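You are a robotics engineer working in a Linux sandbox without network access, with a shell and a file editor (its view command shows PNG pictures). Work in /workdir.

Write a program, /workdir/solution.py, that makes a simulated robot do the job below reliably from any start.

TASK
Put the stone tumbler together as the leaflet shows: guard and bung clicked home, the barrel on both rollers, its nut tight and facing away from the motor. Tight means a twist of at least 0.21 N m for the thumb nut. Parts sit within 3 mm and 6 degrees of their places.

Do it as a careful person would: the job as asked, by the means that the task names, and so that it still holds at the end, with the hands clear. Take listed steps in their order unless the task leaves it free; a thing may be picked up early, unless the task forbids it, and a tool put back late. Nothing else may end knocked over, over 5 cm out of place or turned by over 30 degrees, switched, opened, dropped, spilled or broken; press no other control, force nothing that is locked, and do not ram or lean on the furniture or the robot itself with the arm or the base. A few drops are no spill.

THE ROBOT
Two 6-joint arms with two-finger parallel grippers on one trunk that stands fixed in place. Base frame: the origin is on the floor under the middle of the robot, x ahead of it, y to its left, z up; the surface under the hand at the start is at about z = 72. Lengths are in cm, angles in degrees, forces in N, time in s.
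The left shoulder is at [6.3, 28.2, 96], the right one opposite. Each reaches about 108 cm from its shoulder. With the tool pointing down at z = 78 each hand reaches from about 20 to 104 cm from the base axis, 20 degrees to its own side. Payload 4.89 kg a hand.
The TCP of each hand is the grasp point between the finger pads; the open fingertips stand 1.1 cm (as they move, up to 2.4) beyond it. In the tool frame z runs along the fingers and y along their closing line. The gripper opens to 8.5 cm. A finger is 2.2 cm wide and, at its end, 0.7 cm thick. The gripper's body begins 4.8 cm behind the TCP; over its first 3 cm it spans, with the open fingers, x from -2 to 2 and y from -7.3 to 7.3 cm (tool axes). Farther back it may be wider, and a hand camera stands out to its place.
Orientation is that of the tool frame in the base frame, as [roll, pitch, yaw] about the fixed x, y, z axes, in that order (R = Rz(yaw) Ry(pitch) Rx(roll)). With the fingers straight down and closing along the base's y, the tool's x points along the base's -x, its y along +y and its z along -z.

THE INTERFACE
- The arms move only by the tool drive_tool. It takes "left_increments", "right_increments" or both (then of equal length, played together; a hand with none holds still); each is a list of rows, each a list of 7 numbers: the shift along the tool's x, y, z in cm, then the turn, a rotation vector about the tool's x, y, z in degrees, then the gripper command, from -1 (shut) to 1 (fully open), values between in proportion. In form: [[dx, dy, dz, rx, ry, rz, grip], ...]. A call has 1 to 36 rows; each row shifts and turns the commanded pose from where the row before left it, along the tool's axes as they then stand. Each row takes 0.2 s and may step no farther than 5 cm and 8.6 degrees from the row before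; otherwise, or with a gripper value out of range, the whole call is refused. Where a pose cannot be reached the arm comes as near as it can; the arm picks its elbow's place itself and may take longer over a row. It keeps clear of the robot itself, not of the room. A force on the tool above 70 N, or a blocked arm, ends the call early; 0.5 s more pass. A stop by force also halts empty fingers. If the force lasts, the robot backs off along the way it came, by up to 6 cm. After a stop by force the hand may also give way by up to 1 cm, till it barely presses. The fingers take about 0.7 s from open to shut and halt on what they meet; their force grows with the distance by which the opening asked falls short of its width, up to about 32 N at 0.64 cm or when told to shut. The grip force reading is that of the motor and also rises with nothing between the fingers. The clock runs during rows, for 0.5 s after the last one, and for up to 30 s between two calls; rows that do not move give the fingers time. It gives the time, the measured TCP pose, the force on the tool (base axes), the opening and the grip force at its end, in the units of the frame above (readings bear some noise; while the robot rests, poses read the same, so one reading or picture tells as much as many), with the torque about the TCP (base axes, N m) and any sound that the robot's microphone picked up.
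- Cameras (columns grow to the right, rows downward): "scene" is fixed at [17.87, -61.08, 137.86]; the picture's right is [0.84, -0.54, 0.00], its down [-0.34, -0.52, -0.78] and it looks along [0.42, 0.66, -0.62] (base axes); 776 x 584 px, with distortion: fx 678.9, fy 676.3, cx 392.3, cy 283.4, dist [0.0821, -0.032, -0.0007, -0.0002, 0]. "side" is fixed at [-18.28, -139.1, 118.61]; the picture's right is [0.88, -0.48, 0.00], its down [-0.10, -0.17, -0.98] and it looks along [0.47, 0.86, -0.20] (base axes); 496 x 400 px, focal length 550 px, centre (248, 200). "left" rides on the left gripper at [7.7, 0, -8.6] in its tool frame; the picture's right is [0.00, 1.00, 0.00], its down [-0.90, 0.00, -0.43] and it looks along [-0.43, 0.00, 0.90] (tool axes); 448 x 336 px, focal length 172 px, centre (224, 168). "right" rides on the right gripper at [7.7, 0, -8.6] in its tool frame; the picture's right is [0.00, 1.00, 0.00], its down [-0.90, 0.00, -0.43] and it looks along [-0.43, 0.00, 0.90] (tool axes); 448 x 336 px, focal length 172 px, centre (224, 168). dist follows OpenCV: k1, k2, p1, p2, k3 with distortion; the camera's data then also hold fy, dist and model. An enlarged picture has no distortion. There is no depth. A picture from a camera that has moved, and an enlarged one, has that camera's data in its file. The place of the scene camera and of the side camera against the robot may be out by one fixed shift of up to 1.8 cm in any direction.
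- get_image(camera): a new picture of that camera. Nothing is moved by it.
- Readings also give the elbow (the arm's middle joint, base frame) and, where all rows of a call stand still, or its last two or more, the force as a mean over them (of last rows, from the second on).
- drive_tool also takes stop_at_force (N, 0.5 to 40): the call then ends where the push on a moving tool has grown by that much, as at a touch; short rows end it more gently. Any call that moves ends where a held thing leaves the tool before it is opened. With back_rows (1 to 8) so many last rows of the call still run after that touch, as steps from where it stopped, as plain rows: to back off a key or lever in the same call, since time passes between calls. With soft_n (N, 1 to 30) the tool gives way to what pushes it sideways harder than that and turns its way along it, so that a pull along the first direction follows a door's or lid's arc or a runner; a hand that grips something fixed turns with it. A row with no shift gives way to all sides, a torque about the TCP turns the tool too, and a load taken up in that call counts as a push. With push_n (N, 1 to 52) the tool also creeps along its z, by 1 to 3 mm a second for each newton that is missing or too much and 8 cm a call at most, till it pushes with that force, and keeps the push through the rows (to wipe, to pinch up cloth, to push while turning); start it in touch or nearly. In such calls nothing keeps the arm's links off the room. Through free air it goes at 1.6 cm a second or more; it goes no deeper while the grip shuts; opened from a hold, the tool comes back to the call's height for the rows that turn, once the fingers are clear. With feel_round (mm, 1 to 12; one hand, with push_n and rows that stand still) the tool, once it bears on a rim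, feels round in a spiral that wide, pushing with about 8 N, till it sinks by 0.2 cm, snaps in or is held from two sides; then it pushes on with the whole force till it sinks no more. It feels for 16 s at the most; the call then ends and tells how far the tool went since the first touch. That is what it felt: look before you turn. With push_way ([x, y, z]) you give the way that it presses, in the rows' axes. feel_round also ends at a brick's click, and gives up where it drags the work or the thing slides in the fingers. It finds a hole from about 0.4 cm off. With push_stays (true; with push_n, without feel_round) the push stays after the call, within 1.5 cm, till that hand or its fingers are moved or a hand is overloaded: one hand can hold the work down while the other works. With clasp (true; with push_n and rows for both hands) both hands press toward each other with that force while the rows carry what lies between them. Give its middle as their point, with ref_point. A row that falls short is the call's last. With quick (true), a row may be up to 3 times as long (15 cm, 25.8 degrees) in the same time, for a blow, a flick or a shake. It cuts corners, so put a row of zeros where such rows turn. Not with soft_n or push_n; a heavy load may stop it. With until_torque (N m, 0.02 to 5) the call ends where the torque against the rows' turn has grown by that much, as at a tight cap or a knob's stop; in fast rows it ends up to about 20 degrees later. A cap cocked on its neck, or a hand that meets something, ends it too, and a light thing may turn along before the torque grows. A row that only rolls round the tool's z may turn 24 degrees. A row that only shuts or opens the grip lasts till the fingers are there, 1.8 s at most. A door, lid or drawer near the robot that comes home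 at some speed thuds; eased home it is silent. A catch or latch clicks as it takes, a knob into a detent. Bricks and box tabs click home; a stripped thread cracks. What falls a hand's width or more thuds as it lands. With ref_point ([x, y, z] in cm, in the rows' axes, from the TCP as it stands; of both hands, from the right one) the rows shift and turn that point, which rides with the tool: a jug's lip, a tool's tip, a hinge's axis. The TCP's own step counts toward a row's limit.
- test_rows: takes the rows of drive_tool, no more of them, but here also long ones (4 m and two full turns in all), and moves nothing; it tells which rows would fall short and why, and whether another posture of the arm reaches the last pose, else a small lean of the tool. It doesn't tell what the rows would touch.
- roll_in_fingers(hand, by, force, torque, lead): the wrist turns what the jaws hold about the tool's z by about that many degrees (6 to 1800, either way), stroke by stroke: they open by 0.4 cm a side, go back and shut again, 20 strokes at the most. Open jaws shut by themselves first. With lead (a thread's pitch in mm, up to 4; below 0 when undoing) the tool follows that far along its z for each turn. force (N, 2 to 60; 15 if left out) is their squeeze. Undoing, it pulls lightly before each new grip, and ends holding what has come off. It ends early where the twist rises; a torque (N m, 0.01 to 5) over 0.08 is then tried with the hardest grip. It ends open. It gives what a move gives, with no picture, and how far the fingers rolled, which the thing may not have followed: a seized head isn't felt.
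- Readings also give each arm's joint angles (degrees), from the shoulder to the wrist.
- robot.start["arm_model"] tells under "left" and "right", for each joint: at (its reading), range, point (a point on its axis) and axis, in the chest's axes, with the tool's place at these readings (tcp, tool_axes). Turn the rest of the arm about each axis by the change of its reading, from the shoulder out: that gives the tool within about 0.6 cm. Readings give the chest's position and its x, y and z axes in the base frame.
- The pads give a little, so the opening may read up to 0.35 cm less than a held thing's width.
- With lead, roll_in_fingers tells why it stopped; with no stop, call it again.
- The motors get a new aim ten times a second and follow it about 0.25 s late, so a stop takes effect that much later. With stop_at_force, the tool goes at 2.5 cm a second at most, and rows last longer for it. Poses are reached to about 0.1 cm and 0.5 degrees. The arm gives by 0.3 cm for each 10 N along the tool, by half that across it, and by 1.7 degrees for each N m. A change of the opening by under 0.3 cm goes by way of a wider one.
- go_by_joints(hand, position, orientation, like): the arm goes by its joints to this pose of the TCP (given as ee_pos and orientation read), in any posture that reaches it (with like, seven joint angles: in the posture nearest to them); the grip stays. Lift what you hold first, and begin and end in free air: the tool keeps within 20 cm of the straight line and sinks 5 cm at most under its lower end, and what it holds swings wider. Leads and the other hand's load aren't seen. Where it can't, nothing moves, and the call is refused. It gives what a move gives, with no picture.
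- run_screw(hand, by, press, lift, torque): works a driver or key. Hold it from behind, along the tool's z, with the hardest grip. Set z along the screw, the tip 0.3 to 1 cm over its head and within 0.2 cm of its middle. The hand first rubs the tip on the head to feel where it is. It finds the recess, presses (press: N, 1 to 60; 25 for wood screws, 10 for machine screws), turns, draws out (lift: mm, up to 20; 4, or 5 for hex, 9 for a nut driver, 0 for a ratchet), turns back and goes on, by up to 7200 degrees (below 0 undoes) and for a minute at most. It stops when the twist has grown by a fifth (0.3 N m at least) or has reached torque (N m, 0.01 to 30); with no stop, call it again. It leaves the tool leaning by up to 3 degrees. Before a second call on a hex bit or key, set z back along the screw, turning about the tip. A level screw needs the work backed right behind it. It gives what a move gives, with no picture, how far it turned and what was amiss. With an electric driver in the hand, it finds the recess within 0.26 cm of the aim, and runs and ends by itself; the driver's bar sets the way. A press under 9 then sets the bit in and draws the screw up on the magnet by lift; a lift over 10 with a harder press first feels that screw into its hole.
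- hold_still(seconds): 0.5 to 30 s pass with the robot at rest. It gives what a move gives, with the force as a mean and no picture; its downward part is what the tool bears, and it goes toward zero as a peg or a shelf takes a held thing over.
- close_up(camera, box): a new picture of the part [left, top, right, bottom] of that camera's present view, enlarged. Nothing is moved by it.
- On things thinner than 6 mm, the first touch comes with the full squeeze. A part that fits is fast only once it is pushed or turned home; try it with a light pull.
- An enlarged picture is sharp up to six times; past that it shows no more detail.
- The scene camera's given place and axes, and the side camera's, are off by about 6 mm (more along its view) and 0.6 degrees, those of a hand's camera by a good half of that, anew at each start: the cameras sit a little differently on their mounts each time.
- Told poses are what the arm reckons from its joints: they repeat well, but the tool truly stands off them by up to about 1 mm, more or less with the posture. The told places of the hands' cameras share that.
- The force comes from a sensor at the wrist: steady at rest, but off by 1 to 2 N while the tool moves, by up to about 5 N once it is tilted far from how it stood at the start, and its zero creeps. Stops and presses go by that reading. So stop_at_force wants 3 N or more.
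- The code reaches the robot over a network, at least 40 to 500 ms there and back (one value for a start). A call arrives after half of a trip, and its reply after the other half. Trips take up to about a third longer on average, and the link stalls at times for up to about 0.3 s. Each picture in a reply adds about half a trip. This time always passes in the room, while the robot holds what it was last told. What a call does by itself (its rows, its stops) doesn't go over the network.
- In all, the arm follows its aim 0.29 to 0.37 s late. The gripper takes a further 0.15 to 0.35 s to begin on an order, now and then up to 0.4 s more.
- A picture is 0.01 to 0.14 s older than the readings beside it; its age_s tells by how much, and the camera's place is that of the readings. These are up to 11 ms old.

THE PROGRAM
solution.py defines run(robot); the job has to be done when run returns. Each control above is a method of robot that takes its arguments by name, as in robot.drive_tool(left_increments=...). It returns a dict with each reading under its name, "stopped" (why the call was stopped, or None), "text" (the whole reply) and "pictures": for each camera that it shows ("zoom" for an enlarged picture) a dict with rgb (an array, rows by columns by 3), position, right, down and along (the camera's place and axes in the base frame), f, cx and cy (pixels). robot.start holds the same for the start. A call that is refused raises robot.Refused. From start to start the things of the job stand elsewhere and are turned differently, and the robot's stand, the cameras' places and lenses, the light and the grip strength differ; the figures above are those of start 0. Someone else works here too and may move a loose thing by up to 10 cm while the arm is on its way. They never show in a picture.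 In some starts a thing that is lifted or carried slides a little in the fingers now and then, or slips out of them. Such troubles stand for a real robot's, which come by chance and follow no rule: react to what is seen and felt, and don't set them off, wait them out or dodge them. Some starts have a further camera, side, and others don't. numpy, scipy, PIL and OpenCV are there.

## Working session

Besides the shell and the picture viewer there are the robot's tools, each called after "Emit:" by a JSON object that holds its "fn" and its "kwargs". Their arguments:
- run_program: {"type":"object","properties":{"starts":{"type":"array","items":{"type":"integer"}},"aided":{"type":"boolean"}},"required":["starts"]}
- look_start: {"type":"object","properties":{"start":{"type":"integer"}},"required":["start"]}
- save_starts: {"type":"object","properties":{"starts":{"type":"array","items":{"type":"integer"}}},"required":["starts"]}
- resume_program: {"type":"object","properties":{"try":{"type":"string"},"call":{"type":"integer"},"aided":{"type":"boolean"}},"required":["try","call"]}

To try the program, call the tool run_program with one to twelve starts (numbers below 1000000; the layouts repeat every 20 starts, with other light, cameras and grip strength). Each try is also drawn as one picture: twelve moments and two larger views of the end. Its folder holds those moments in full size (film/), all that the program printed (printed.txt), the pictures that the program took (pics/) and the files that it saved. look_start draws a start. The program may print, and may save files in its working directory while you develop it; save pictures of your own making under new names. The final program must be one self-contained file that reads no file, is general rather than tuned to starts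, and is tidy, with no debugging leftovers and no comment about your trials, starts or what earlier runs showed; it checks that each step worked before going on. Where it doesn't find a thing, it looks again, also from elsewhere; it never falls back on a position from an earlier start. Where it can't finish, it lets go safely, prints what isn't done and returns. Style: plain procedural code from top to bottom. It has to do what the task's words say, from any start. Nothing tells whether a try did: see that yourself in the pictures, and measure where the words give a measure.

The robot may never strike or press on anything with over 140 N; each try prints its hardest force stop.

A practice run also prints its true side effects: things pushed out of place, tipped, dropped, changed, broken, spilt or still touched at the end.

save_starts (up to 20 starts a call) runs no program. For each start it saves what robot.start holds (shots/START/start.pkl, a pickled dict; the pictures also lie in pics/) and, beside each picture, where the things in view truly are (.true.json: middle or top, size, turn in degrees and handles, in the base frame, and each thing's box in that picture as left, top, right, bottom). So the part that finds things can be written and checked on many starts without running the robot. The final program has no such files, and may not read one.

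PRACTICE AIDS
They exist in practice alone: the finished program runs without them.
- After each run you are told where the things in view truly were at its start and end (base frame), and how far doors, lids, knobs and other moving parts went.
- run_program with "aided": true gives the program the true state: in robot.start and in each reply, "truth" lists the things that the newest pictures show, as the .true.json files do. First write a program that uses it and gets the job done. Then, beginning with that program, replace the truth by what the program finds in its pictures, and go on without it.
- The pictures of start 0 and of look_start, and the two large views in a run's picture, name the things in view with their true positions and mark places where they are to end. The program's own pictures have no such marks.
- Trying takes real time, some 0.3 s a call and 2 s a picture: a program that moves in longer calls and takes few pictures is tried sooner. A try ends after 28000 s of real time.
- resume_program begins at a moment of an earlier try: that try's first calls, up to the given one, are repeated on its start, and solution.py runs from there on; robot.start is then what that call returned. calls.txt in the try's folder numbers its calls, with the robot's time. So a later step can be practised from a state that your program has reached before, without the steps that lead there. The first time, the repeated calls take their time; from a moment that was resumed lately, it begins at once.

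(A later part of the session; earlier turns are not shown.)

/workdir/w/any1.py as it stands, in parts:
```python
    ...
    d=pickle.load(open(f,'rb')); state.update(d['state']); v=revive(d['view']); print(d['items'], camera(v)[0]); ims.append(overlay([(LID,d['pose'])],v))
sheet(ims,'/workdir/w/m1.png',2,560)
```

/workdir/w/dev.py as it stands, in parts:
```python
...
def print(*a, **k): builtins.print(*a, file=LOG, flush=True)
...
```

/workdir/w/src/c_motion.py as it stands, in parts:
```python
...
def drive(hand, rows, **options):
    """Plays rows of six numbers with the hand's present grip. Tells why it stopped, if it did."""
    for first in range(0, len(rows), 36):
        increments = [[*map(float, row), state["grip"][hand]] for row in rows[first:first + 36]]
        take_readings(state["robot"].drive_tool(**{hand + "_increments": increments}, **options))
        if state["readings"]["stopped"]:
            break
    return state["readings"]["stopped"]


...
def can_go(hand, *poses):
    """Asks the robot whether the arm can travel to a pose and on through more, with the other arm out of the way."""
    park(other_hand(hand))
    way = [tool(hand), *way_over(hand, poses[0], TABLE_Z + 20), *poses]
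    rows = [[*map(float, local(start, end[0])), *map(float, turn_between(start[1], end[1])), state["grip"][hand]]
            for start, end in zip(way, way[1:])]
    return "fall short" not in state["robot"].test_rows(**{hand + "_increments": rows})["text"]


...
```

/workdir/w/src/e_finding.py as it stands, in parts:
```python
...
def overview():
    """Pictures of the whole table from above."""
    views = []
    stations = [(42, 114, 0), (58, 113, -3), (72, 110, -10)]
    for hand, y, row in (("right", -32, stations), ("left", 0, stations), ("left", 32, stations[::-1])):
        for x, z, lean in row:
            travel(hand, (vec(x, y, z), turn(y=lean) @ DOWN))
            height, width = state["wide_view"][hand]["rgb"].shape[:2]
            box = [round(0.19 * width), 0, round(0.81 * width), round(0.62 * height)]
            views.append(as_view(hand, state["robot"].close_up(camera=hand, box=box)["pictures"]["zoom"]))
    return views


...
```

Emit:
{"fn": "run_program", "kwargs": {"starts": [86,87,88,89,90,91,92,93,94,95,96,97]}}

```text
start 86: the program ran to its end; ended at 1554 s after 857 calls; force stops 0; side effects: none; picture: runs/040_start86/film.png
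truly, at the start (base frame, cm): bearing block middle [41.9, -1.0, 73.4], turned -80.0 degrees; bearing block middle [43.8, -7.9, 73.4], turned 145.0 degrees; bearing block middle [66.5, 3.3, 73.4], turned 114.0 degrees; bearing block middle [35.8, 6.3, 73.4], turned -18.0 degrees; geared roller middle [57.4, 42.8, 74.5], turned -92.0 degrees; plain roller middle [58.3, 36.3, 74.5], turned -92.0 degrees; tumbler barrel middle [54.6, -11.0, 77.0], turned 153.0 degrees; barrel lid middle [48.7, -25.5, 73.2], turned -143.0 degrees; gear guard middle [43.7, 24.8, 75.3], turned -48.0 degrees; rubber bung middle [30.5, -6.5, 73.7], turned 169.0 degrees; thumb nut middle [65.1, -13.5, 72.8], turned -61.0 degrees; roller cradle middle [58.4, 39.6, 73.2], turned -92.0 degrees; tumbler frame middle [56.5, 11.3, 76.7], turned -90.0 degrees; leaflet middle [79.6, 10.3, 85.3], turned -91.0 degrees
truly, at the end (base frame, cm): bearing block middle [56.0, 14.7, 76.9], turned -76.0 degrees; bearing block middle [49.7, 13.2, 76.9], turned 104.0 degrees; bearing block middle [53.3, -1.3, 76.9], turned 104.0 degrees; bearing block middle [59.6, 0.2, 76.9], turned -76.0 degrees; geared roller middle [51.2, 6.9, 77.6], turned -166.0 degrees; plain roller middle [57.9, 7.4, 77.6], turned -166.0 degrees; tumbler barrel middle [54.7, 6.7, 82.1], turned 14.0 degrees; barrel lid middle [56.1, 1.2, 82.0], turned -166.0 degrees; gear guard middle [49.8, 16.5, 78.3], turned -76.0 degrees; rubber bung middle [56.1, 1.0, 82.1], turned 14.0 degrees; thumb nut middle [35.6, 3.2, 73.5], turned -131.0 degrees; marble sample middle [39.0, -55.0, 72.8], turned -86.0 degrees; marble sample middle [46.5, -55.0, 72.8], turned -95.0 degrees; sample mailer left inner wall middle [29.5, -63.3, 72.1],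 turned to 0.0 degrees (shut 90.0, open 0.0); sample mailer left wall top middle [29.5, -66.5, 72.1], turned to 0.0 degrees (shut 90.0, open 0.0); marble sample middle [54.0, -55.0, 72.8], turned -87.0 degrees
truly, parts that move: sample mailer left inner wall turns from 90 (shut) to 0 (open) degrees: 0 at the start, 0 to 0 on the way, 0 at the end; sample mailer left wall top turns from 90 (shut) to 0 (open) degrees: 0 at the start, 0 to 0 on the way, 0 at the end
While fitting the nut: the nut slipped out of the fingers.
While fitting the nut: the nut is not to be seen.
While fitting the nut: the nut is not to be seen.
While fitting the nut: the nut is not to be seen.
While fitting the nut: the nut is not to be seen.
While fitting the nut: the nut is not to be seen.
While fitting the nut: the nut is not to be seen.
While fitting the nut: the nut is not to be seen.
Stopped: the nut could not be fitted. Not fitted: nut.

start 87: the program ran to its end; ended at 1625 s after 813 calls; force stops 0; side effects: none; picture: runs/040_start87/film.png
truly, at the start (base frame, cm): bearing block middle [66.7, -17.4, 73.4], turned -174.0 degrees; bearing block middle [39.9, 16.8, 73.4], turned -8.0 degrees; bearing block middle [58.4, -19.9, 73.4], turned 148.0 degrees; bearing block middle [35.5, 11.1, 73.4], turned -172.0 degrees; geared roller middle [55.2, 29.9, 74.5], turned -72.0 degrees; plain roller middle [58.3, 24.2, 74.5], turned -72.0 degrees; tumbler barrel middle [73.7, -31.3, 77.0], turned 75.0 degrees; barrel lid middle [49.6, -37.4, 73.2], turned 23.0 degrees; gear guard middle [46.7, -0.3, 75.3], turned 118.0 degrees; rubber bung middle [45.0, -11.4, 73.7], turned 126.0 degrees; thumb nut middle [56.8, -28.0, 72.8], turned -64.0 degrees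; tumbler frame middle [61.5, 1.3, 76.7], turned -90.0 degrees; roller cradle middle [57.3, 27.3, 73.2], turned -72.0 degrees; leaflet middle [81.5, -0.1, 85.3], turned -89.0 degrees; marble sample middle [51.5, -65.0, 72.8], turned -95.0 degrees; marble sample middle [44.0, -65.0, 72.8], turned -86.0 degrees
truly, at the end (base frame, cm): bearing block middle [63.3, 4.7, 76.9], turned 96.0 degrees; bearing block middle [64.7, -10.2, 76.9], turned -84.0 degrees; bearing block middle [56.8, 4.1, 76.9], turned 96.0 degrees; bearing block middle [58.2, -10.8, 76.9], turned 96.0 degrees; geared roller middle [57.4, -2.5, 77.6], turned -174.0 degrees; plain roller middle [64.0, -2.6, 77.6], turned 6.0 degrees; tumbler barrel middle [60.8, -3.0, 82.0], turned 6.0 degrees; barrel lid middle [61.3, -8.7, 82.0], turned 6.0 degrees; gear guard middle [57.3, 7.4, 78.3], turned -84.0 degrees; rubber bung middle [61.3, -9.0, 82.0], turned 6.0 degrees; thumb nut middle [61.5, -10.7, 82.0], turned 175.0 degrees; marble sample middle [44.0, -65.0, 72.8], turned -86.0 degrees; marble sample middle [51.5, -65.0, 72.8], turned -95.0 degrees; sample mailer left inner wall middle [34.5, -73.3, 72.1], turned to 0.0 degrees (shut 90.0, open 0.0); roller cradle middle [57.3, 27.2, 73.2], turned -72.0 degrees; sample mailer left wall top middle [34.5, -76.5, 72.1], turned to 0.0 degrees (shut 90.0, open 0.0)
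truly, parts that move: sample mailer left inner wall turns from 90 (shut) to 0 (open) degrees: 0 at the start, 0 to 0 on the way, 0 at the end; sample mailer left wall top turns from 90 (shut) to 0 (open) degrees: 0 at the start, 0 to 0 on the way, 0 at the end
While fitting the geared roller: the geared roller does not sit in its place.
While fitting the geared roller: the geared roller does not sit in its place.
The nut is tightened to 0.32 N m.
The tumbler is put together.

start 88: the program ran to its end; ended at 1736 s after 798 calls; force stops 0; side effects: none; picture: runs/040_start88/film.png
truly, at the start (base frame, cm): bearing block middle [60.0, -9.2, 73.4], turned -50.0 degrees; bearing block middle [67.6, 20.6, 73.4], turned 132.0 degrees; bearing block middle [83.2, 2.4, 73.4], turned 93.0 degrees; bearing block middle [58.1, 6.1, 73.4], turned -141.0 degrees; geared roller middle [66.5, 34.2, 74.5], turned -100.0 degrees; plain roller middle [66.5, 27.7, 74.5], turned -100.0 degrees; tumbler barrel middle [76.3, -23.1, 77.0], turned 110.0 degrees; barrel lid middle [68.2, -38.3, 73.2], turned -142.0 degrees; gear guard middle [56.5, 0.7, 75.3], turned -88.0 degrees; rubber bung middle [53.2, -21.0, 73.7], turned -81.0 degrees; thumb nut middle [85.0, -13.6, 72.8], turned 79.0 degrees; roller cradle middle [67.0, 31.0, 73.2], turned -100.0 degrees; tumbler frame middle [71.5, 1.3, 76.7], turned -90.0 degrees
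truly, at the end (base frame, cm): bearing block middle [66.7, 4.1, 76.9], turned -84.0 degrees; bearing block middle [68.3, -10.8, 77.0], turned 96.0 degrees; bearing block middle [73.2, 4.8, 77.0], turned 96.0 degrees; bearing block middle [74.8, -10.1, 77.0], turned 96.0 degrees; geared roller middle [67.3, -2.3, 77.6], turned -174.0 degrees; plain roller middle [74.1, -2.5, 77.6], turned -174.0 degrees; tumbler barrel middle [70.7, -3.0, 82.0], turned 6.0 degrees; barrel lid middle [71.3, -8.6, 81.9], turned -174.0 degrees; gear guard middle [67.3, 7.4, 78.3], turned -84.0 degrees; rubber bung middle [71.4, -8.9, 82.0], turned -174.0 degrees; thumb nut middle [71.5, -10.7, 82.0], turned -174.0 degrees; marble sample middle [54.0, -65.0, 72.8], turned -86.0 degrees; sample mailer left inner wall middle [44.5, -73.3, 72.1], turned to 0.0 degrees (shut 90.0, open 0.0); sample mailer left wall top middle [44.5, -76.5, 72.1], turned to 0.0 degrees (shut 90.0, open 0.0)
truly, parts that move: sample mailer left inner wall turns from 90 (shut) to 0 (open) degrees: 0 at the start, 0 to 0 on the way, 0 at the end; sample mailer left wall top turns from 90 (shut) to 0 (open) degrees: 0 at the start, 0 to 0 on the way, 0 at the end
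While fitting the nut: the nut slipped out of the fingers.
The nut is tightened to 0.36 N m.
The tumbler is put together.

start 89: the program ran to its end; ended at 1425 s after 731 calls; force stops 0; side effects: none; picture: runs/040_start89/film.png
truly, at the start (base frame, cm): bearing block middle [64.8, 44.5, 73.4], turned 126.0 degrees; bearing block middle [45.0, 12.0, 73.4], turned 38.0 degrees; bearing block middle [46.6, 28.3, 73.4], turned -138.0 degrees; bearing block middle [29.1, -1.5, 73.4], turned -118.0 degrees; geared roller middle [67.1, 37.9, 74.5], turned -98.0 degrees; plain roller middle [67.3, 31.4, 74.5], turned -98.0 degrees; tumbler barrel middle [78.4, -28.9, 77.0], turned -173.0 degrees; barrel lid middle [47.0, -23.4, 73.2], turned 166.0 degrees; gear guard middle [44.7, 23.1, 75.3], turned -77.0 degrees; rubber bung middle [52.8, -10.7, 73.7], turned -29.0 degrees; thumb nut middle [67.3, -9.3, 72.8], turned 85.0 degrees; roller cradle middle [67.7, 34.6, 73.2], turned -98.0 degrees; tumbler frame middle [61.5, 11.3, 76.7], turned -90.0 degrees; leaflet middle [85.6, 2.9, 85.3], turned -89.0 degrees
truly, at the end (base frame, cm): bearing block middle [61.0, 14.7, 76.9], turned 105.0 degrees; bearing block middle [54.7, 13.1, 76.9], turned -75.0 degrees; bearing block middle [58.5, -1.4, 76.9], turned 105.0 degrees; bearing block middle [64.8, 0.2, 76.9], turned 105.0 degrees; geared roller middle [56.3, 6.7, 77.6], turned -165.0 degrees; plain roller middle [63.0, 7.5, 77.6], turned 15.0 degrees; tumbler barrel middle [59.7, 6.7, 82.1], turned -164.0 degrees; barrel lid middle [61.2, 1.2, 82.0], turned 14.0 degrees; gear guard middle [54.8, 16.4, 78.3], turned -75.0 degrees; rubber bung middle [61.2, 0.9, 82.0], turned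 -166.0 degrees; thumb nut middle [61.7, -0.7, 82.0], turned 14.0 degrees; marble sample middle [44.0, -55.0, 72.8], turned -86.0 degrees; sample mailer left inner wall middle [34.5, -63.3, 72.1], turned to 0.0 degrees (shut 90.0, open 0.0); sample mailer left wall top middle [34.5, -66.5, 72.1], turned to 0.0 degrees (shut 90.0, open 0.0); marble sample middle [51.5, -55.0, 72.8], turned -95.0 degrees; sample mailer left outer wall middle [34.5, -69.7, 72.1], turned to -0.0 degrees (shut 90.0, open 0.0)
truly, parts that move: sample mailer left inner wall turns from 90 (shut) to 0 (open) degrees: 0 at the start, 0 to 0 on the way, 0 at the end; sample mailer left wall top turns from 90 (shut) to 0 (open) degrees: 0 at the start, 0 to 0 on the way, 0 at the end; sample mailer left outer wall turns from 90 (shut) to 0 (open) degrees: -0 at the start, -0 to -0 on the way, -0 at the end
The nut is tightened to 0.43 N m.
The tumbler is put together.

start 90: the program ran to its end; ended at 1661 s after 772 calls; force stops 0; side effects: none; picture: runs/040_start90/film.png
truly, at the start (base frame, cm): bearing block middle [66.6, -2.2, 73.4], turned -173.0 degrees; bearing block middle [30.2, -15.4, 73.4], turned -74.0 degrees; bearing block middle [68.3, 6.5, 73.4], turned 132.0 degrees; bearing block middle [49.8, -31.0, 73.4], turned 7.0 degrees; geared roller middle [52.4, 26.4, 74.5], turned -93.0 degrees; plain roller middle [53.1, 19.9, 74.5], turned -93.0 degrees; tumbler barrel middle [70.0, -44.0, 77.0], turned 90.0 degrees; barrel lid middle [39.0, -36.2, 73.2], turned 79.0 degrees; gear guard middle [40.8, 6.6, 75.3], turned -141.0 degrees; rubber bung middle [39.1, -6.3, 73.7], turned 165.0 degrees; thumb nut middle [56.8, -30.5, 72.8],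 turned 143.0 degrees; tumbler frame middle [56.5, 1.3, 76.7], turned -90.0 degrees; roller cradle middle [53.3, 23.2, 73.2], turned -93.0 degrees; leaflet middle [82.3, -9.0, 85.3], turned -88.0 degrees
truly, at the end (base frame, cm): bearing block middle [58.5, 4.8, 76.9], turned 95.0 degrees; bearing block middle [53.3, -10.7, 76.9], turned -85.0 degrees; bearing block middle [59.8, -10.1, 76.9], turned 95.0 degrees; bearing block middle [52.0, 4.2, 76.9], turned -85.0 degrees; geared roller middle [52.5, -2.2, 77.6], turned -175.0 degrees; plain roller middle [59.2, -2.8, 77.6], turned -175.0 degrees; tumbler barrel middle [55.9, -3.0, 82.0], turned 5.0 degrees; barrel lid middle [56.4, -8.6, 82.0], turned 5.0 degrees; gear guard middle [52.6, 7.5, 78.3], turned -85.0 degrees; rubber bung middle [56.4, -8.9, 82.0], turned 5.0 degrees; thumb nut middle [56.5, -10.6, 82.0], turned -175.0 degrees; marble sample middle [39.0, -65.0, 72.8], turned -86.0 degrees; marble sample middle [46.5, -65.0, 72.8], turned -95.0 degrees; roller cradle middle [53.3, 23.2, 73.2], turned -93.0 degrees; sample mailer left inner wall middle [29.5, -73.3, 72.1], turned to 0.0 degrees (shut 90.0, open 0.0); marble sample middle [54.0, -65.0, 72.8], turned -87.0 degrees
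truly, parts that move: sample mailer left inner wall turns from 90 (shut) to 0 (open) degrees: 0 at the start, 0 to 0 on the way, 0 at the end; sample mailer left wall top turns from 90 (shut) to 0 (open) degrees: 0 at the start, 0 to 0 on the way, 0 at the end
The nut is tightened to 0.36 N m.
The tumbler is put together.

start 91: the program ran to its end; ended at 2051 s after 883 calls; force stops 0; side effects: none; picture: runs/040_start91/film.png
truly, at the start (base frame, cm): bearing block middle [73.1, 0.7, 73.4], turned 167.0 degrees; bearing block middle [72.7, 10.3, 73.4], turned 43.0 degrees; bearing block middle [46.1, 11.8, 73.4], turned 152.0 degrees; bearing block middle [42.1, -17.8, 73.4], turned -134.0 degrees; geared roller middle [57.8, 30.3, 74.5], turned -97.0 degrees; plain roller middle [58.1, 23.8, 74.5], turned -97.0 degrees; tumbler barrel middle [43.4, -0.9, 77.0], turned -34.0 degrees; barrel lid middle [61.7, -32.0, 73.2], turned 9.0 degrees; gear guard middle [75.4, 33.6, 75.3], turned 82.0 degrees; rubber bung middle [85.4, -30.7, 73.7], turned 47.0 degrees; thumb nut middle [52.8, -18.4, 72.8], turned 179.0 degrees; tumbler frame middle [61.5, 1.3, 76.7], turned -90.0 degrees; roller cradle middle [58.5, 27.1, 73.2], turned -97.0 degrees; leaflet middle [86.8, 0.3, 85.3], turned -90.0 degrees
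truly, at the end (base frame, cm): bearing block middle [63.4, 4.7, 76.9], turned 95.0 degrees; bearing block middle [56.9, 4.2, 76.9], turned 95.0 degrees; bearing block middle [58.2, -10.8, 76.9], turned 95.0 degrees; bearing block middle [64.7, -10.2, 76.9], turned 95.0 degrees; geared roller middle [57.4, -2.1, 77.6], turned -175.0 degrees; plain roller middle [64.1, -2.7, 77.6], turned -175.0 degrees; tumbler barrel middle [60.8, -3.0, 82.1], turned -175.0 degrees; barrel lid middle [61.3, -8.7, 82.0], turned 6.0 degrees; gear guard middle [57.5, 7.4, 78.3], turned -85.0 degrees; rubber bung middle [61.3, -9.0, 82.1], turned 5.0 degrees; thumb nut middle [61.5, -10.7, 82.0], turned 5.0 degrees; marble sample middle [44.0, -65.0, 72.8], turned -86.0 degrees; marble sample middle [51.5, -65.0, 72.8], turned -95.0 degrees; sample mailer left inner wall middle [34.5, -73.3, 72.1], turned to 0.0 degrees (shut 90.0, open 0.0); roller cradle middle [58.5, 26.9, 73.2], turned -97.0 degrees; sample mailer left wall top middle [34.5, -76.5, 72.1], turned to 0.0 degrees (shut 90.0, open 0.0)
truly, parts that move: sample mailer left inner wall turns from 90 (shut) to 0 (open) degrees: 0 at the start, 0 to 0 on the way, 0 at the end; sample mailer left wall top turns from 90 (shut) to 0 (open) degrees: 0 at the start, 0 to 0 on the way, 0 at the end
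While fitting the nut: the nut slipped out of the fingers.
The nut is tightened to 0.32 N m.
The tumbler is put together.

start 92: the program ran to its end; ended at 1713 s after 760 calls; force stops 0; side effects: none; picture: runs/040_start92/film.png
truly, at the start (base frame, cm): bearing block middle [68.4, 11.7, 73.4], turned 114.0 degrees; bearing block middle [68.8, 20.7, 73.4], turned -125.0 degrees; bearing block middle [27.8, 13.8, 73.4], turned 40.0 degrees; bearing block middle [71.6, -20.4, 73.4], turned 116.0 degrees; geared roller middle [46.8, 35.2, 74.5], turned -72.0 degrees; plain roller middle [49.8, 29.4, 74.5], turned -72.0 degrees; tumbler barrel middle [47.9, -31.7, 77.0], turned -33.0 degrees; barrel lid middle [35.4, -9.9, 73.2], turned 102.0 degrees; gear guard middle [41.2, 3.5, 75.3], turned -109.0 degrees; rubber bung middle [50.7, -17.9, 73.7], turned -128.0 degrees; thumb nut middle [75.8, -26.1, 72.8], turned -159.0 degrees; roller cradle middle [48.8, 32.5, 73.2], turned -72.0 degrees; tumbler frame middle [56.5, 6.3, 76.7], turned -90.0 degrees; leaflet middle [82.9, 4.0, 85.3], turned -90.0 degrees
truly, at the end (base frame, cm): bearing block middle [59.8, -4.8, 76.9], turned 100.0 degrees; bearing block middle [57.2, 9.9, 76.9], turned 100.0 degrees; bearing block middle [53.3, -5.9, 76.9], turned -80.0 degrees; bearing block middle [50.8, 8.8, 76.9], turned 100.0 degrees; geared roller middle [51.8, 2.5, 77.6], turned -170.0 degrees; plain roller middle [58.5, 2.5, 77.6], turned 10.0 degrees; tumbler barrel middle [55.3, 2.0, 82.1], turned -170.0 degrees; barrel lid middle [56.3, -3.6, 82.0], turned 10.0 degrees; gear guard middle [51.1, 12.0, 78.3], turned -80.0 degrees; rubber bung middle [56.3, -3.9, 82.0], turned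 -170.0 degrees; thumb nut middle [56.6, -5.6, 82.0], turned -170.0 degrees; marble sample middle [39.0, -60.0, 72.8], turned -86.0 degrees; roller cradle middle [48.8, 32.5, 73.2], turned -72.0 degrees; marble sample middle [46.5, -60.0, 72.8], turned -95.0 degrees; sample mailer left inner wall middle [29.5, -68.3, 72.1], turned to 0.0 degrees (shut 90.0, open 0.0); marble sample middle [54.0, -60.0, 72.8], turned -87.0 degrees
truly, parts that move: sample mailer left inner wall turns from 90 (shut) to 0 (open) degrees: 0 at the start, 0 to 0 on the way, 0 at the end; sample mailer left wall top turns from 90 (shut) to 0 (open) degrees: 0 at the start, 0 to 0 on the way, 0 at the end
The nut is tightened to 0.31 N m.
The tumbler is put together.

start 93: the program ran to its end; ended at 1630 s after 690 calls; force stops 0; side effects: none; picture: runs/040_start93/film.png
truly, at the start (base frame, cm): bearing block middle [44.2, 12.3, 73.4], turned -152.0 degrees; bearing block middle [53.5, 8.6, 73.4], turned -48.0 degrees; bearing block middle [46.3, 2.1, 73.4], turned 42.0 degrees; bearing block middle [66.8, -14.0, 73.4], turned -23.0 degrees; geared roller middle [72.6, 39.4, 74.5], turned -104.0 degrees; plain roller middle [72.1, 32.9, 74.5], turned -104.0 degrees; tumbler barrel middle [71.7, -24.6, 77.0], turned -124.0 degrees; barrel lid middle [43.1, -20.8, 73.2], turned 40.0 degrees; gear guard middle [54.2, 15.1, 75.3], turned 163.0 degrees; rubber bung middle [56.7, -14.9, 73.7], turned 125.0 degrees; thumb nut middle [42.7, -7.5, 72.8], turned 16.0 degrees; tumbler frame middle [66.5, 6.3, 76.7], turned -90.0 degrees; roller cradle middle [72.9, 36.1, 73.2], turned -104.0 degrees
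truly, at the end (base frame, cm): bearing block middle [69.8, -4.9, 76.9], turned 100.0 degrees; bearing block middle [63.4, -6.1, 76.9], turned -80.0 degrees; bearing block middle [60.7, 8.7, 76.9], turned -80.0 degrees; bearing block middle [67.1, 9.9, 76.9], turned -80.0 degrees; geared roller middle [61.8, 2.4, 77.6], turned -170.0 degrees; plain roller middle [68.5, 2.6, 77.6], turned 10.0 degrees; tumbler barrel middle [65.3, 2.0, 82.0], turned -170.0 degrees; barrel lid middle [66.3, -3.6, 82.0], turned 11.0 degrees; gear guard middle [61.0, 11.9, 78.3], turned -80.0 degrees; rubber bung middle [66.4, -3.9, 82.0], turned 10.0 degrees; thumb nut middle [66.7, -5.6, 82.0], turned 10.0 degrees; marble sample middle [49.0, -60.0, 72.8], turned -86.0 degrees; sample mailer left inner wall middle [39.5, -68.3, 72.1], turned to 0.0 degrees (shut 90.0, open 0.0); sample mailer left wall top middle [39.5, -71.5, 72.1], turned to 0.0 degrees (shut 90.0, open 0.0); marble sample middle [56.5, -60.0, 72.8], turned -95.0 degrees; sample mailer left outer wall middle [39.5, -74.7, 72.1], turned to -0.0 degrees (shut 90.0, open 0.0)
truly, parts that move: sample mailer left inner wall turns from 90 (shut) to 0 (open) degrees: 0 at the start, 0 to 0 on the way, 0 at the end; sample mailer left back ear turns from 90 (shut) to 0 (open) degrees: 0 at the start, 0 to 0 on the way, 0 at the end; sample mailer left wall top turns from 90 (shut) to 0 (open) degrees: 0 at the start, 0 to 0 on the way, 0 at the end; sample mailer left outer wall turns from 90 (shut) to 0 (open) degrees: -0 at the start, -0 to -0 on the way, -0 at the end
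The nut is tightened to 0.32 N m.
The tumbler is put together.

start 94: the program ran to its end; ended at 1429 s after 686 calls; force stops 0; side effects: none; picture: runs/040_start94/film.png
truly, at the start (base frame, cm): bearing block middle [38.4, -1.2, 73.4], turned -20.0 degrees; bearing block middle [74.0, 26.7, 73.4], turned 69.0 degrees; bearing block middle [54.9, 16.1, 73.4], turned -141.0 degrees; bearing block middle [43.0, 11.3, 73.4], turned 110.0 degrees; geared roller middle [58.0, 35.2, 74.5], turned -96.0 degrees; plain roller middle [58.5, 28.8, 74.5], turned -96.0 degrees; tumbler barrel middle [73.0, -19.1, 77.0], turned -121.0 degrees; barrel lid middle [68.6, -36.7, 73.2], turned -85.0 degrees; gear guard middle [47.1, 3.2, 75.3], turned 10.0 degrees; rubber bung middle [53.9, -29.2, 73.7], turned -42.0 degrees; thumb nut middle [56.5, -18.1, 72.8], turned -159.0 degrees; roller cradle middle [58.8, 32.0, 73.2], turned -96.0 degrees; tumbler frame middle [66.5, 6.3, 76.7], turned -90.0 degrees
truly, at the end (base frame, cm): bearing block middle [63.5, -6.1, 76.9], turned -80.0 degrees; bearing block middle [69.9, -5.0, 76.9], turned -79.0 degrees; bearing block middle [67.2, 9.8, 76.9], turned 100.0 degrees; bearing block middle [60.8, 8.6, 76.9], turned 100.0 degrees; geared roller middle [61.9, 2.2, 77.6], turned -170.0 degrees; plain roller middle [68.6, 2.4, 77.6], turned -170.0 degrees; tumbler barrel middle [65.3, 1.9, 82.0], turned -169.0 degrees; barrel lid middle [66.3, -3.7, 82.0], turned -170.0 degrees; gear guard middle [61.0, 11.9, 78.3], turned -79.0 degrees; rubber bung middle [66.4, -4.0, 82.0], turned -170.0 degrees; thumb nut middle [66.7, -5.7, 82.0], turned -170.0 degrees; marble sample middle [49.0, -60.0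, 72.8], turned -86.0 degrees; sample mailer left inner wall middle [39.5, -68.3, 72.1], turned to 0.0 degrees (shut 90.0, open 0.0); sample mailer left wall top middle [39.5, -71.5, 72.1], turned to 0.0 degrees (shut 90.0, open 0.0); marble sample middle [56.5, -60.0, 72.8], turned -95.0 degrees; roller cradle middle [58.8, 32.0, 73.2], turned -96.0 degrees
truly, parts that move: sample mailer left inner wall turns from 90 (shut) to 0 (open) degrees: 0 at the start, 0 to 0 on the way, 0 at the end; sample mailer left front ear turns from 90 (shut) to 0 (open) degrees: -0 at the start, -0 to -0 on the way, -0 at the end; sample mailer left back ear turns from 90 (shut) to 0 (open) degrees: 0 at the start, 0 to 0 on the way, 0 at the end; sample mailer left lid wing turns from 90 (shut) to 0 (open) degrees: 0 at the start, 0 to 0 on the way, 0 at the end; sample mailer left wall top turns from 90 (shut) to 0 (open) degrees: 0 at the start, 0 to 0 on the way, 0 at the end
The nut is tightened to 0.29 N m.
The tumbler is put together.

start 95: the program ran to its end; ended at 1842 s after 805 calls; force stops 0; side effects: none; picture: runs/040_start95/film.png
truly, at the start (base frame, cm): bearing block middle [74.2, 2.2, 73.4], turned 155.0 degrees; bearing block middle [40.3, 22.0, 73.4], turned 51.0 degrees; bearing block middle [71.8, 20.3, 73.4], turned 67.0 degrees; bearing block middle [53.4, 28.7, 73.4], turned -3.0 degrees; geared roller middle [70.1, 43.4, 74.5], turned -105.0 degrees; plain roller middle [69.5, 37.0, 74.5], turned -105.0 degrees; tumbler barrel middle [66.0, -29.3, 77.0], turned -42.0 degrees; barrel lid middle [38.6, -20.9, 73.2], turned -73.0 degrees; gear guard middle [46.2, 24.1, 75.3], turned 7.0 degrees; rubber bung middle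 [32.1, 9.7, 73.7], turned -101.0 degrees; thumb nut middle [61.8, -10.9, 72.8], turned 93.0 degrees; tumbler frame middle [61.5, 11.3, 76.7], turned -90.0 degrees; roller cradle middle [70.4, 40.1, 73.2], turned -105.0 degrees; leaflet middle [87.9, 9.0, 85.3], turned -90.0 degrees
truly, at the end (base frame, cm): bearing block middle [54.6, 13.2, 76.9], turned 104.0 degrees; bearing block middle [64.6, 0.4, 76.9], turned -76.0 degrees; bearing block middle [58.3, -1.3, 76.9], turned -76.0 degrees; bearing block middle [60.9, 14.9, 76.9], turned -76.0 degrees; geared roller middle [56.1, 7.1, 77.6], turned -166.0 degrees; plain roller middle [62.8, 7.9, 77.6], turned 14.0 degrees; tumbler barrel middle [59.6, 6.8, 82.0], turned -166.0 degrees; barrel lid middle [61.0, 1.3, 82.0], turned -166.0 degrees; gear guard middle [54.7, 16.5, 78.3], turned -76.0 degrees; rubber bung middle [61.1, 1.0, 82.0], turned -166.0 degrees; thumb nut middle [61.5, -0.7, 82.0], turned -166.0 degrees; marble sample middle [44.0, -55.0, 72.8], turned -86.0 degrees; sample mailer left inner wall middle [34.5, -63.3, 72.1], turned to 0.0 degrees (shut 90.0, open 0.0); sample mailer left wall top middle [34.5, -66.5, 72.1], turned to 0.0 degrees (shut 90.0, open 0.0); marble sample middle [51.5, -55.0, 72.8], turned -95.0 degrees; sample mailer left outer wall middle [34.5, -69.7, 72.1], turned to -0.0 degrees (shut 90.0, open 0.0)
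truly, parts that move: sample mailer left inner wall turns from 90 (shut) to 0 (open) degrees: 0 at the start, 0 to 0 on the way, 0 at the end; sample mailer left wall top turns from 90 (shut) to 0 (open) degrees: 0 at the start, 0 to 0 on the way, 0 at the end; sample mailer left outer wall turns from 90 (shut) to 0 (open) degrees: -0 at the start, -0 to -0 on the way, -0 at the end
While fitting the nut: the nut slipped out of the fingers.
The nut is tightened to 0.43 N m.
The tumbler is put together.

start 96: the program ran to its end; ended at 1256 s after 687 calls; force stops 0; side effects: none; picture: runs/040_start96/film.png
truly, at the start (base frame, cm): bearing block middle [53.6, 16.3, 73.4], turned -49.0 degrees; bearing block middle [60.8, -27.3, 73.4], turned -179.0 degrees; bearing block middle [52.6, 7.7, 73.4], turned -179.0 degrees; bearing block middle [55.5, 11.9, 73.4], turned 149.0 degrees; geared roller middle [62.9, 32.9, 74.5], turned -79.0 degrees; plain roller middle [65.1, 26.9, 74.5], turned -79.0 degrees; tumbler barrel middle [69.6, -24.8, 77.0], turned 5.0 degrees; barrel lid middle [62.5, -44.8, 73.2], turned -119.0 degrees; gear guard middle [77.4, 8.9, 75.3], turned -5.0 degrees; rubber bung middle [44.1, 0.6, 73.7], turned -26.0 degrees; thumb nut middle [37.8, -26.0, 72.8], turned 164.0 degrees; roller cradle middle [64.5, 30.1, 73.2], turned -79.0 degrees; tumbler frame middle [66.5, 1.3, 76.7], turned -90.0 degrees
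truly, at the end (base frame, cm): bearing block middle [69.7, -10.2, 76.9], turned -84.0 degrees; bearing block middle [63.3, -10.8, 76.9], turned 96.0 degrees; bearing block middle [61.8, 4.1, 76.9], turned 96.0 degrees; bearing block middle [68.3, 4.7, 76.9], turned 96.0 degrees; geared roller middle [62.4, -2.3, 77.6], turned -175.0 degrees; plain roller middle [69.1, -2.8, 77.6], turned 6.0 degrees; tumbler barrel middle [65.8, -3.1, 82.0], turned 7.0 degrees; barrel lid middle [66.3, -8.7, 82.0], turned -174.0 degrees; gear guard middle [62.4, 7.3, 78.3], turned -84.0 degrees; rubber bung middle [66.4, -9.0, 82.0], turned -175.0 degrees; thumb nut middle [66.5, -10.7, 82.0], turned -174.0 degrees; marble sample middle [49.0, -65.0, 72.8], turned -86.0 degrees; sample mailer left inner wall middle [39.5, -73.3, 72.1], turned to 0.0 degrees (shut 90.0, open 0.0); marble sample middle [56.5, -65.0, 72.8], turned -95.0 degrees; sample mailer left wall top middle [39.5, -76.5, 72.1], turned to 0.0 degrees (shut 90.0, open 0.0)
truly, parts that move: sample mailer left inner wall turns from 90 (shut) to 0 (open) degrees: 0 at the start, 0 to 0 on the way, 0 at the end; sample mailer left wall top turns from 90 (shut) to 0 (open) degrees: 0 at the start, 0 to 0 on the way, 0 at the end
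The nut is tightened to 0.30 N m.
The tumbler is put together.

start 97: the program ran to its end; ended at 2015 s after 1018 calls; force stops 0; side effects: none; picture: runs/040_start97/film.png
truly, at the start (base frame, cm): bearing block middle [40.0, -0.6, 73.4], turned 84.0 degrees; bearing block middle [36.5, 6.8, 73.4], turned -158.0 degrees; bearing block middle [46.9, 23.3, 73.4], turned 81.0 degrees; bearing block middle [49.4, -3.9, 73.4], turned -33.0 degrees; geared roller middle [60.3, 32.7, 74.5], turned -112.0 degrees; plain roller middle [59.0, 26.4, 74.5], turned -112.0 degrees; tumbler barrel middle [67.2, -20.5, 77.0], turned 99.0 degrees; barrel lid middle [43.1, -36.8, 73.2], turned 29.0 degrees; gear guard middle [49.5, 12.5, 75.3], turned 42.0 degrees; rubber bung middle [45.3, -17.7, 73.7], turned -20.0 degrees; thumb nut middle [64.5, -30.8, 72.8], turned -25.0 degrees; roller cradle middle [60.2, 29.4, 73.2], turned -112.0 degrees; leaflet middle [86.8, -10.2, 85.3], turned -87.0 degrees; tumbler frame middle [61.5, 1.3, 76.7], turned -90.0 degrees
truly, at the end (base frame, cm): bearing block middle [75.7, -7.4, 72.8], turned 99.0 degrees; bearing block middle [58.2, -10.7, 76.9], turned 95.0 degrees; bearing block middle [86.8, 18.5, 72.8], turned 32.0 degrees; bearing block middle [56.8, 4.2, 76.9], turned -85.0 degrees; geared roller middle [57.5, -2.2, 77.6], turned 5.0 degrees; plain roller middle [71.7, -0.1, 73.1], turned -163.0 degrees; tumbler barrel middle [66.9, -3.5, 79.5], turned 5.0 degrees; barrel lid middle [43.1, -36.8, 73.2], turned 29.0 degrees; gear guard middle [57.4, 7.4, 78.3], turned -84.0 degrees; rubber bung middle [38.0, -20.0, 73.7], turned 147.0 degrees; thumb nut middle [64.5, -30.8, 72.8], turned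 -25.0 degrees; marble sample middle [44.0, -65.0, 72.8], turned -86.0 degrees; marble sample middle [51.5, -65.0, 72.8], turned -95.0 degrees; sample mailer left inner wall middle [34.5, -73.3, 72.1], turned to 0.0 degrees (shut 90.0, open 0.0); roller cradle middle [60.2, 29.4, 73.2], turned -112.0 degrees; sample mailer left wall top middle [34.5, -76.5, 72.1], turned to 0.0 degrees (shut 90.0, open 0.0)
truly, parts that move: sample mailer left inner wall turns from 90 (shut) to 0 (open) degrees: 0 at the start, 0 to 0 on the way, 0 at the end; sample mailer left wall top turns from 90 (shut) to 0 (open) degrees: 0 at the start, 0 to 0 on the way, 0 at the end
While fitting the bung: the bung slipped out of the fingers.
While fitting the bung: the bung slipped out of the fingers.
While fitting the bung: the barrel is not where it should be.
While fitting the bung: the barrel is not where it should be.
While fitting the bung: the barrel is not where it should be.
While fitting the bung: the barrel is not where it should be.
While fitting the bung: the barrel is not where it should be.
While fitting the bung: the barrel is not where it should be.
Stopped: the bung could not be fitted. Not fitted: bung, lid, nut.
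```

```bash
cd /workdir; cat > w/pics.py <<'P'
"""pics.py run first count [cols w]: contact sheet of a try's pictures from picture number first"""
import cv2,glob,numpy as np,sys
run,first,count=sys.argv[1],int(sys.argv[2]),int(sys.argv[3]); cols=int(sys.argv[4]) if len(sys.argv)>4 else 5; w=int(sys.argv[5]) if len(sys.argv)>5 else 256
num=lambda f:int(f.split('/')[-1].split('_')[0])
fs=[f for f in sorted(glob.glob(f'/workdir/runs/{run}/pics/*.png'),key=num) if num(f)>=first][:count]
ims=[]
for f in fs:
    im=cv2.resize(cv2.imread(f),(w,w*3//4),interpolation=cv2.INTER_AREA); cv2.putText(im,str(num(f)),(3,15),0,.5,(0,255,255),1); ims.append(im)
while len(ims)%cols: ims.append(ims[0]*0)
cv2.imwrite('/workdir/w/m1.png',np.vstack([np.hstack(ims[i:i+cols]) for i in range(0,len(ims),cols)]))
P
python w/pics.py 040_start97 415 35
```

```text
(no output)
```

View /workdir/w/m1.png

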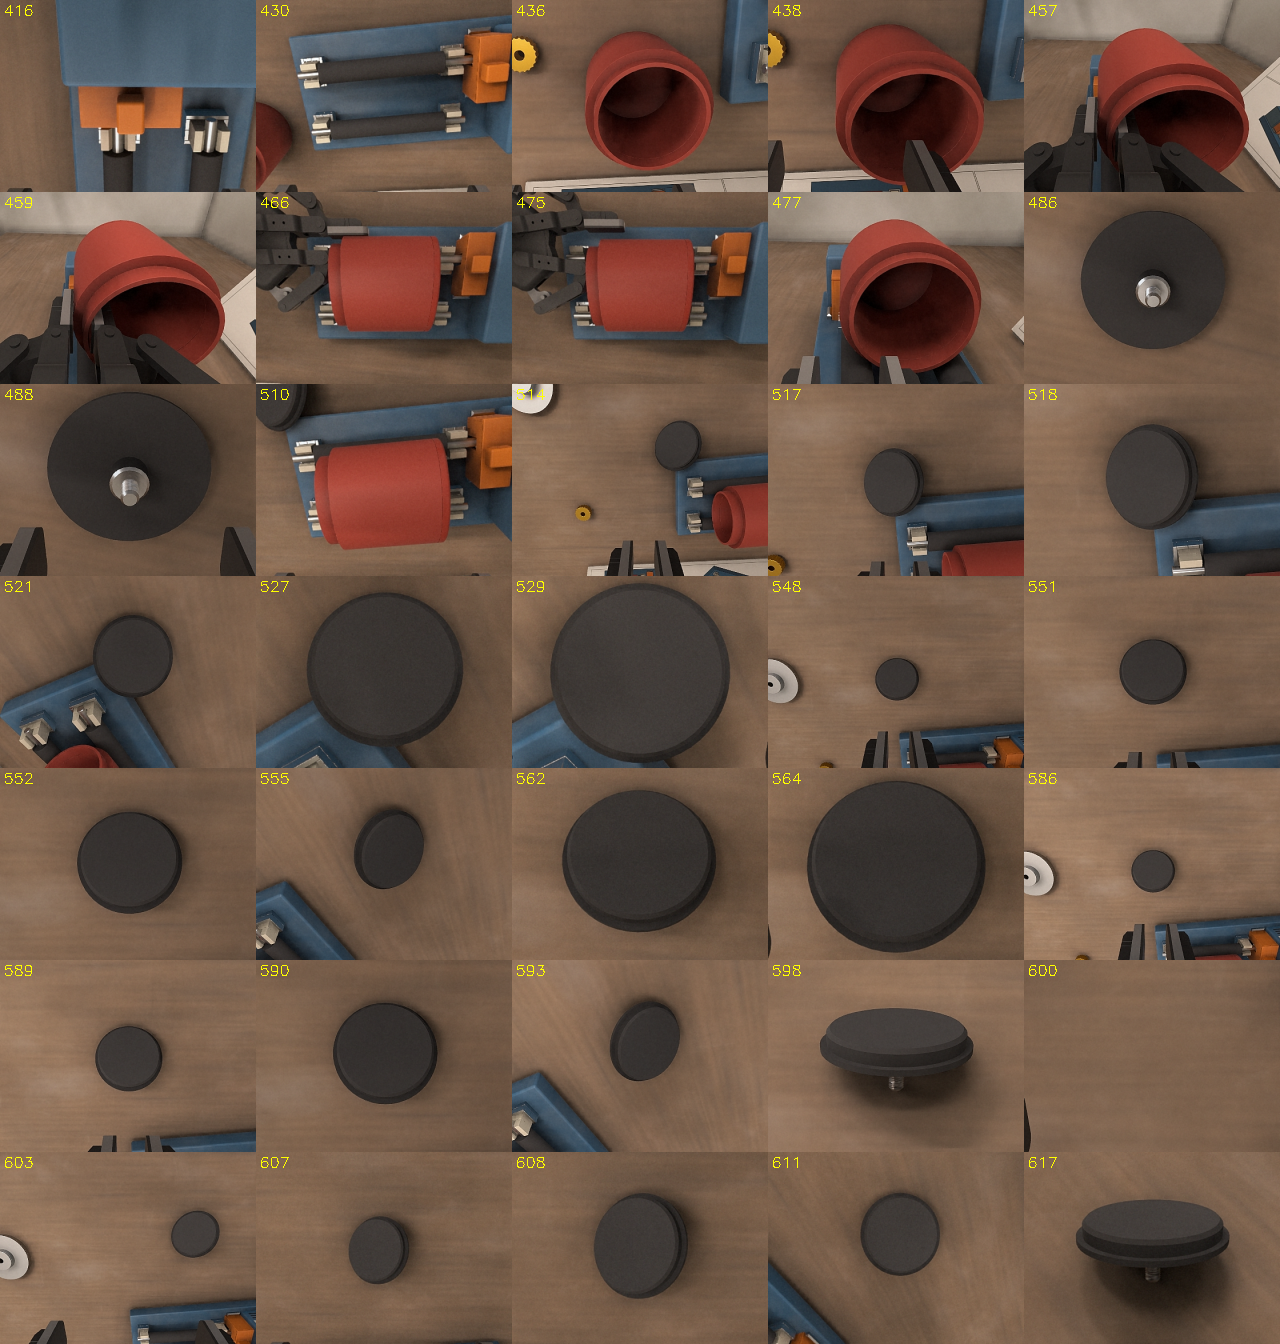

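```bash
cd /workdir; python w/pics.py 040_start97 618 25; python - <<'P'
import json,glob
for n in (598,617,619):
    for f in glob.glob(f'/workdir/runs/040_start97/pics/{n}_*.json'): print(n,open(f).read())
P
sed -n 585,640p runs/040_start97/calls.txt | sed 's/drive_tool/d/;s/close_up/P/;s/test_rows/t/;s/ s / /' | tr '\n' ';'
```

```text
598 {"position": [56.06, -13.75, 92.74], "right": [-0.0075, 1.0, 0.0028], "down": [0.8537, 0.008, -0.5208], "along": [-0.5208, -0.0015, -0.8537], "f": 794.3, "cx": 217.1, "cy": 218.8, "age_s": 0.042}
617 {"position": [46.53, 8.4, 92.81], "right": [-0.8053, 0.5928, -0.0009], "down": [0.5109, 0.6933, -0.5082], "along": [-0.3006, -0.4097, -0.8612], "f": 778.2, "cx": 230.8, "cy": 231.4, "age_s": 0.038}
619 {"position": [43.09, 3.73, 89.02], "right": [-0.8055, 0.5927, -0.0013], "down": [0.5108, 0.6932, -0.5084], "along": [-0.3003, -0.4102, -0.8612], "f": 647.4, "cx": 229.6, "cy": 120.9, "age_s": 0.044}
585 1107.1 P;586 1107.6 t;587 1110.9 d;588 1111.0 P;589 1111.3 t;590 1113.8 d;591 1113.9 P;592 1114.2 P;593 1114.4 t;594 1118.5 d;595 1118.6 P;596 1127.6 d;597 1127.8 t;598 1129.4 d;599 1130.6 d;600 1135.1 d;601 1135.2 P;602 1137.4 d;603 1137.5 P;604 1139.1 d;605 1140.4 d;606 1141.8 d;607 1145.2 d;608 1146.7 d;609 1148.1 d;610 1149.5 d;611 1151.0 d;612 1152.6 d;613 1153.8 d;614 1156.1 d;615 1160.9 d;616 1165.6 d;617 1169.2 d;618 1170.6 d;619 1172.1 d;620 1173.5 d;621 1175.3 d;622 1176.6 d;623 1181.2 d;624 1182.7 d;625 1184.1 d;626 1185.5 d;627 1189.8 d;628 1191.3 d;629 1192.5 d;630 1192.7 P;631 1194.8 d;632 1195.0 P;633 1197.7 P;634 1200.5 d;635 1202.1 d;636 1203.3 d;637 1206.0 d;638 1211.2 d;639 1213.8 d;640 1218.5 d;
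```

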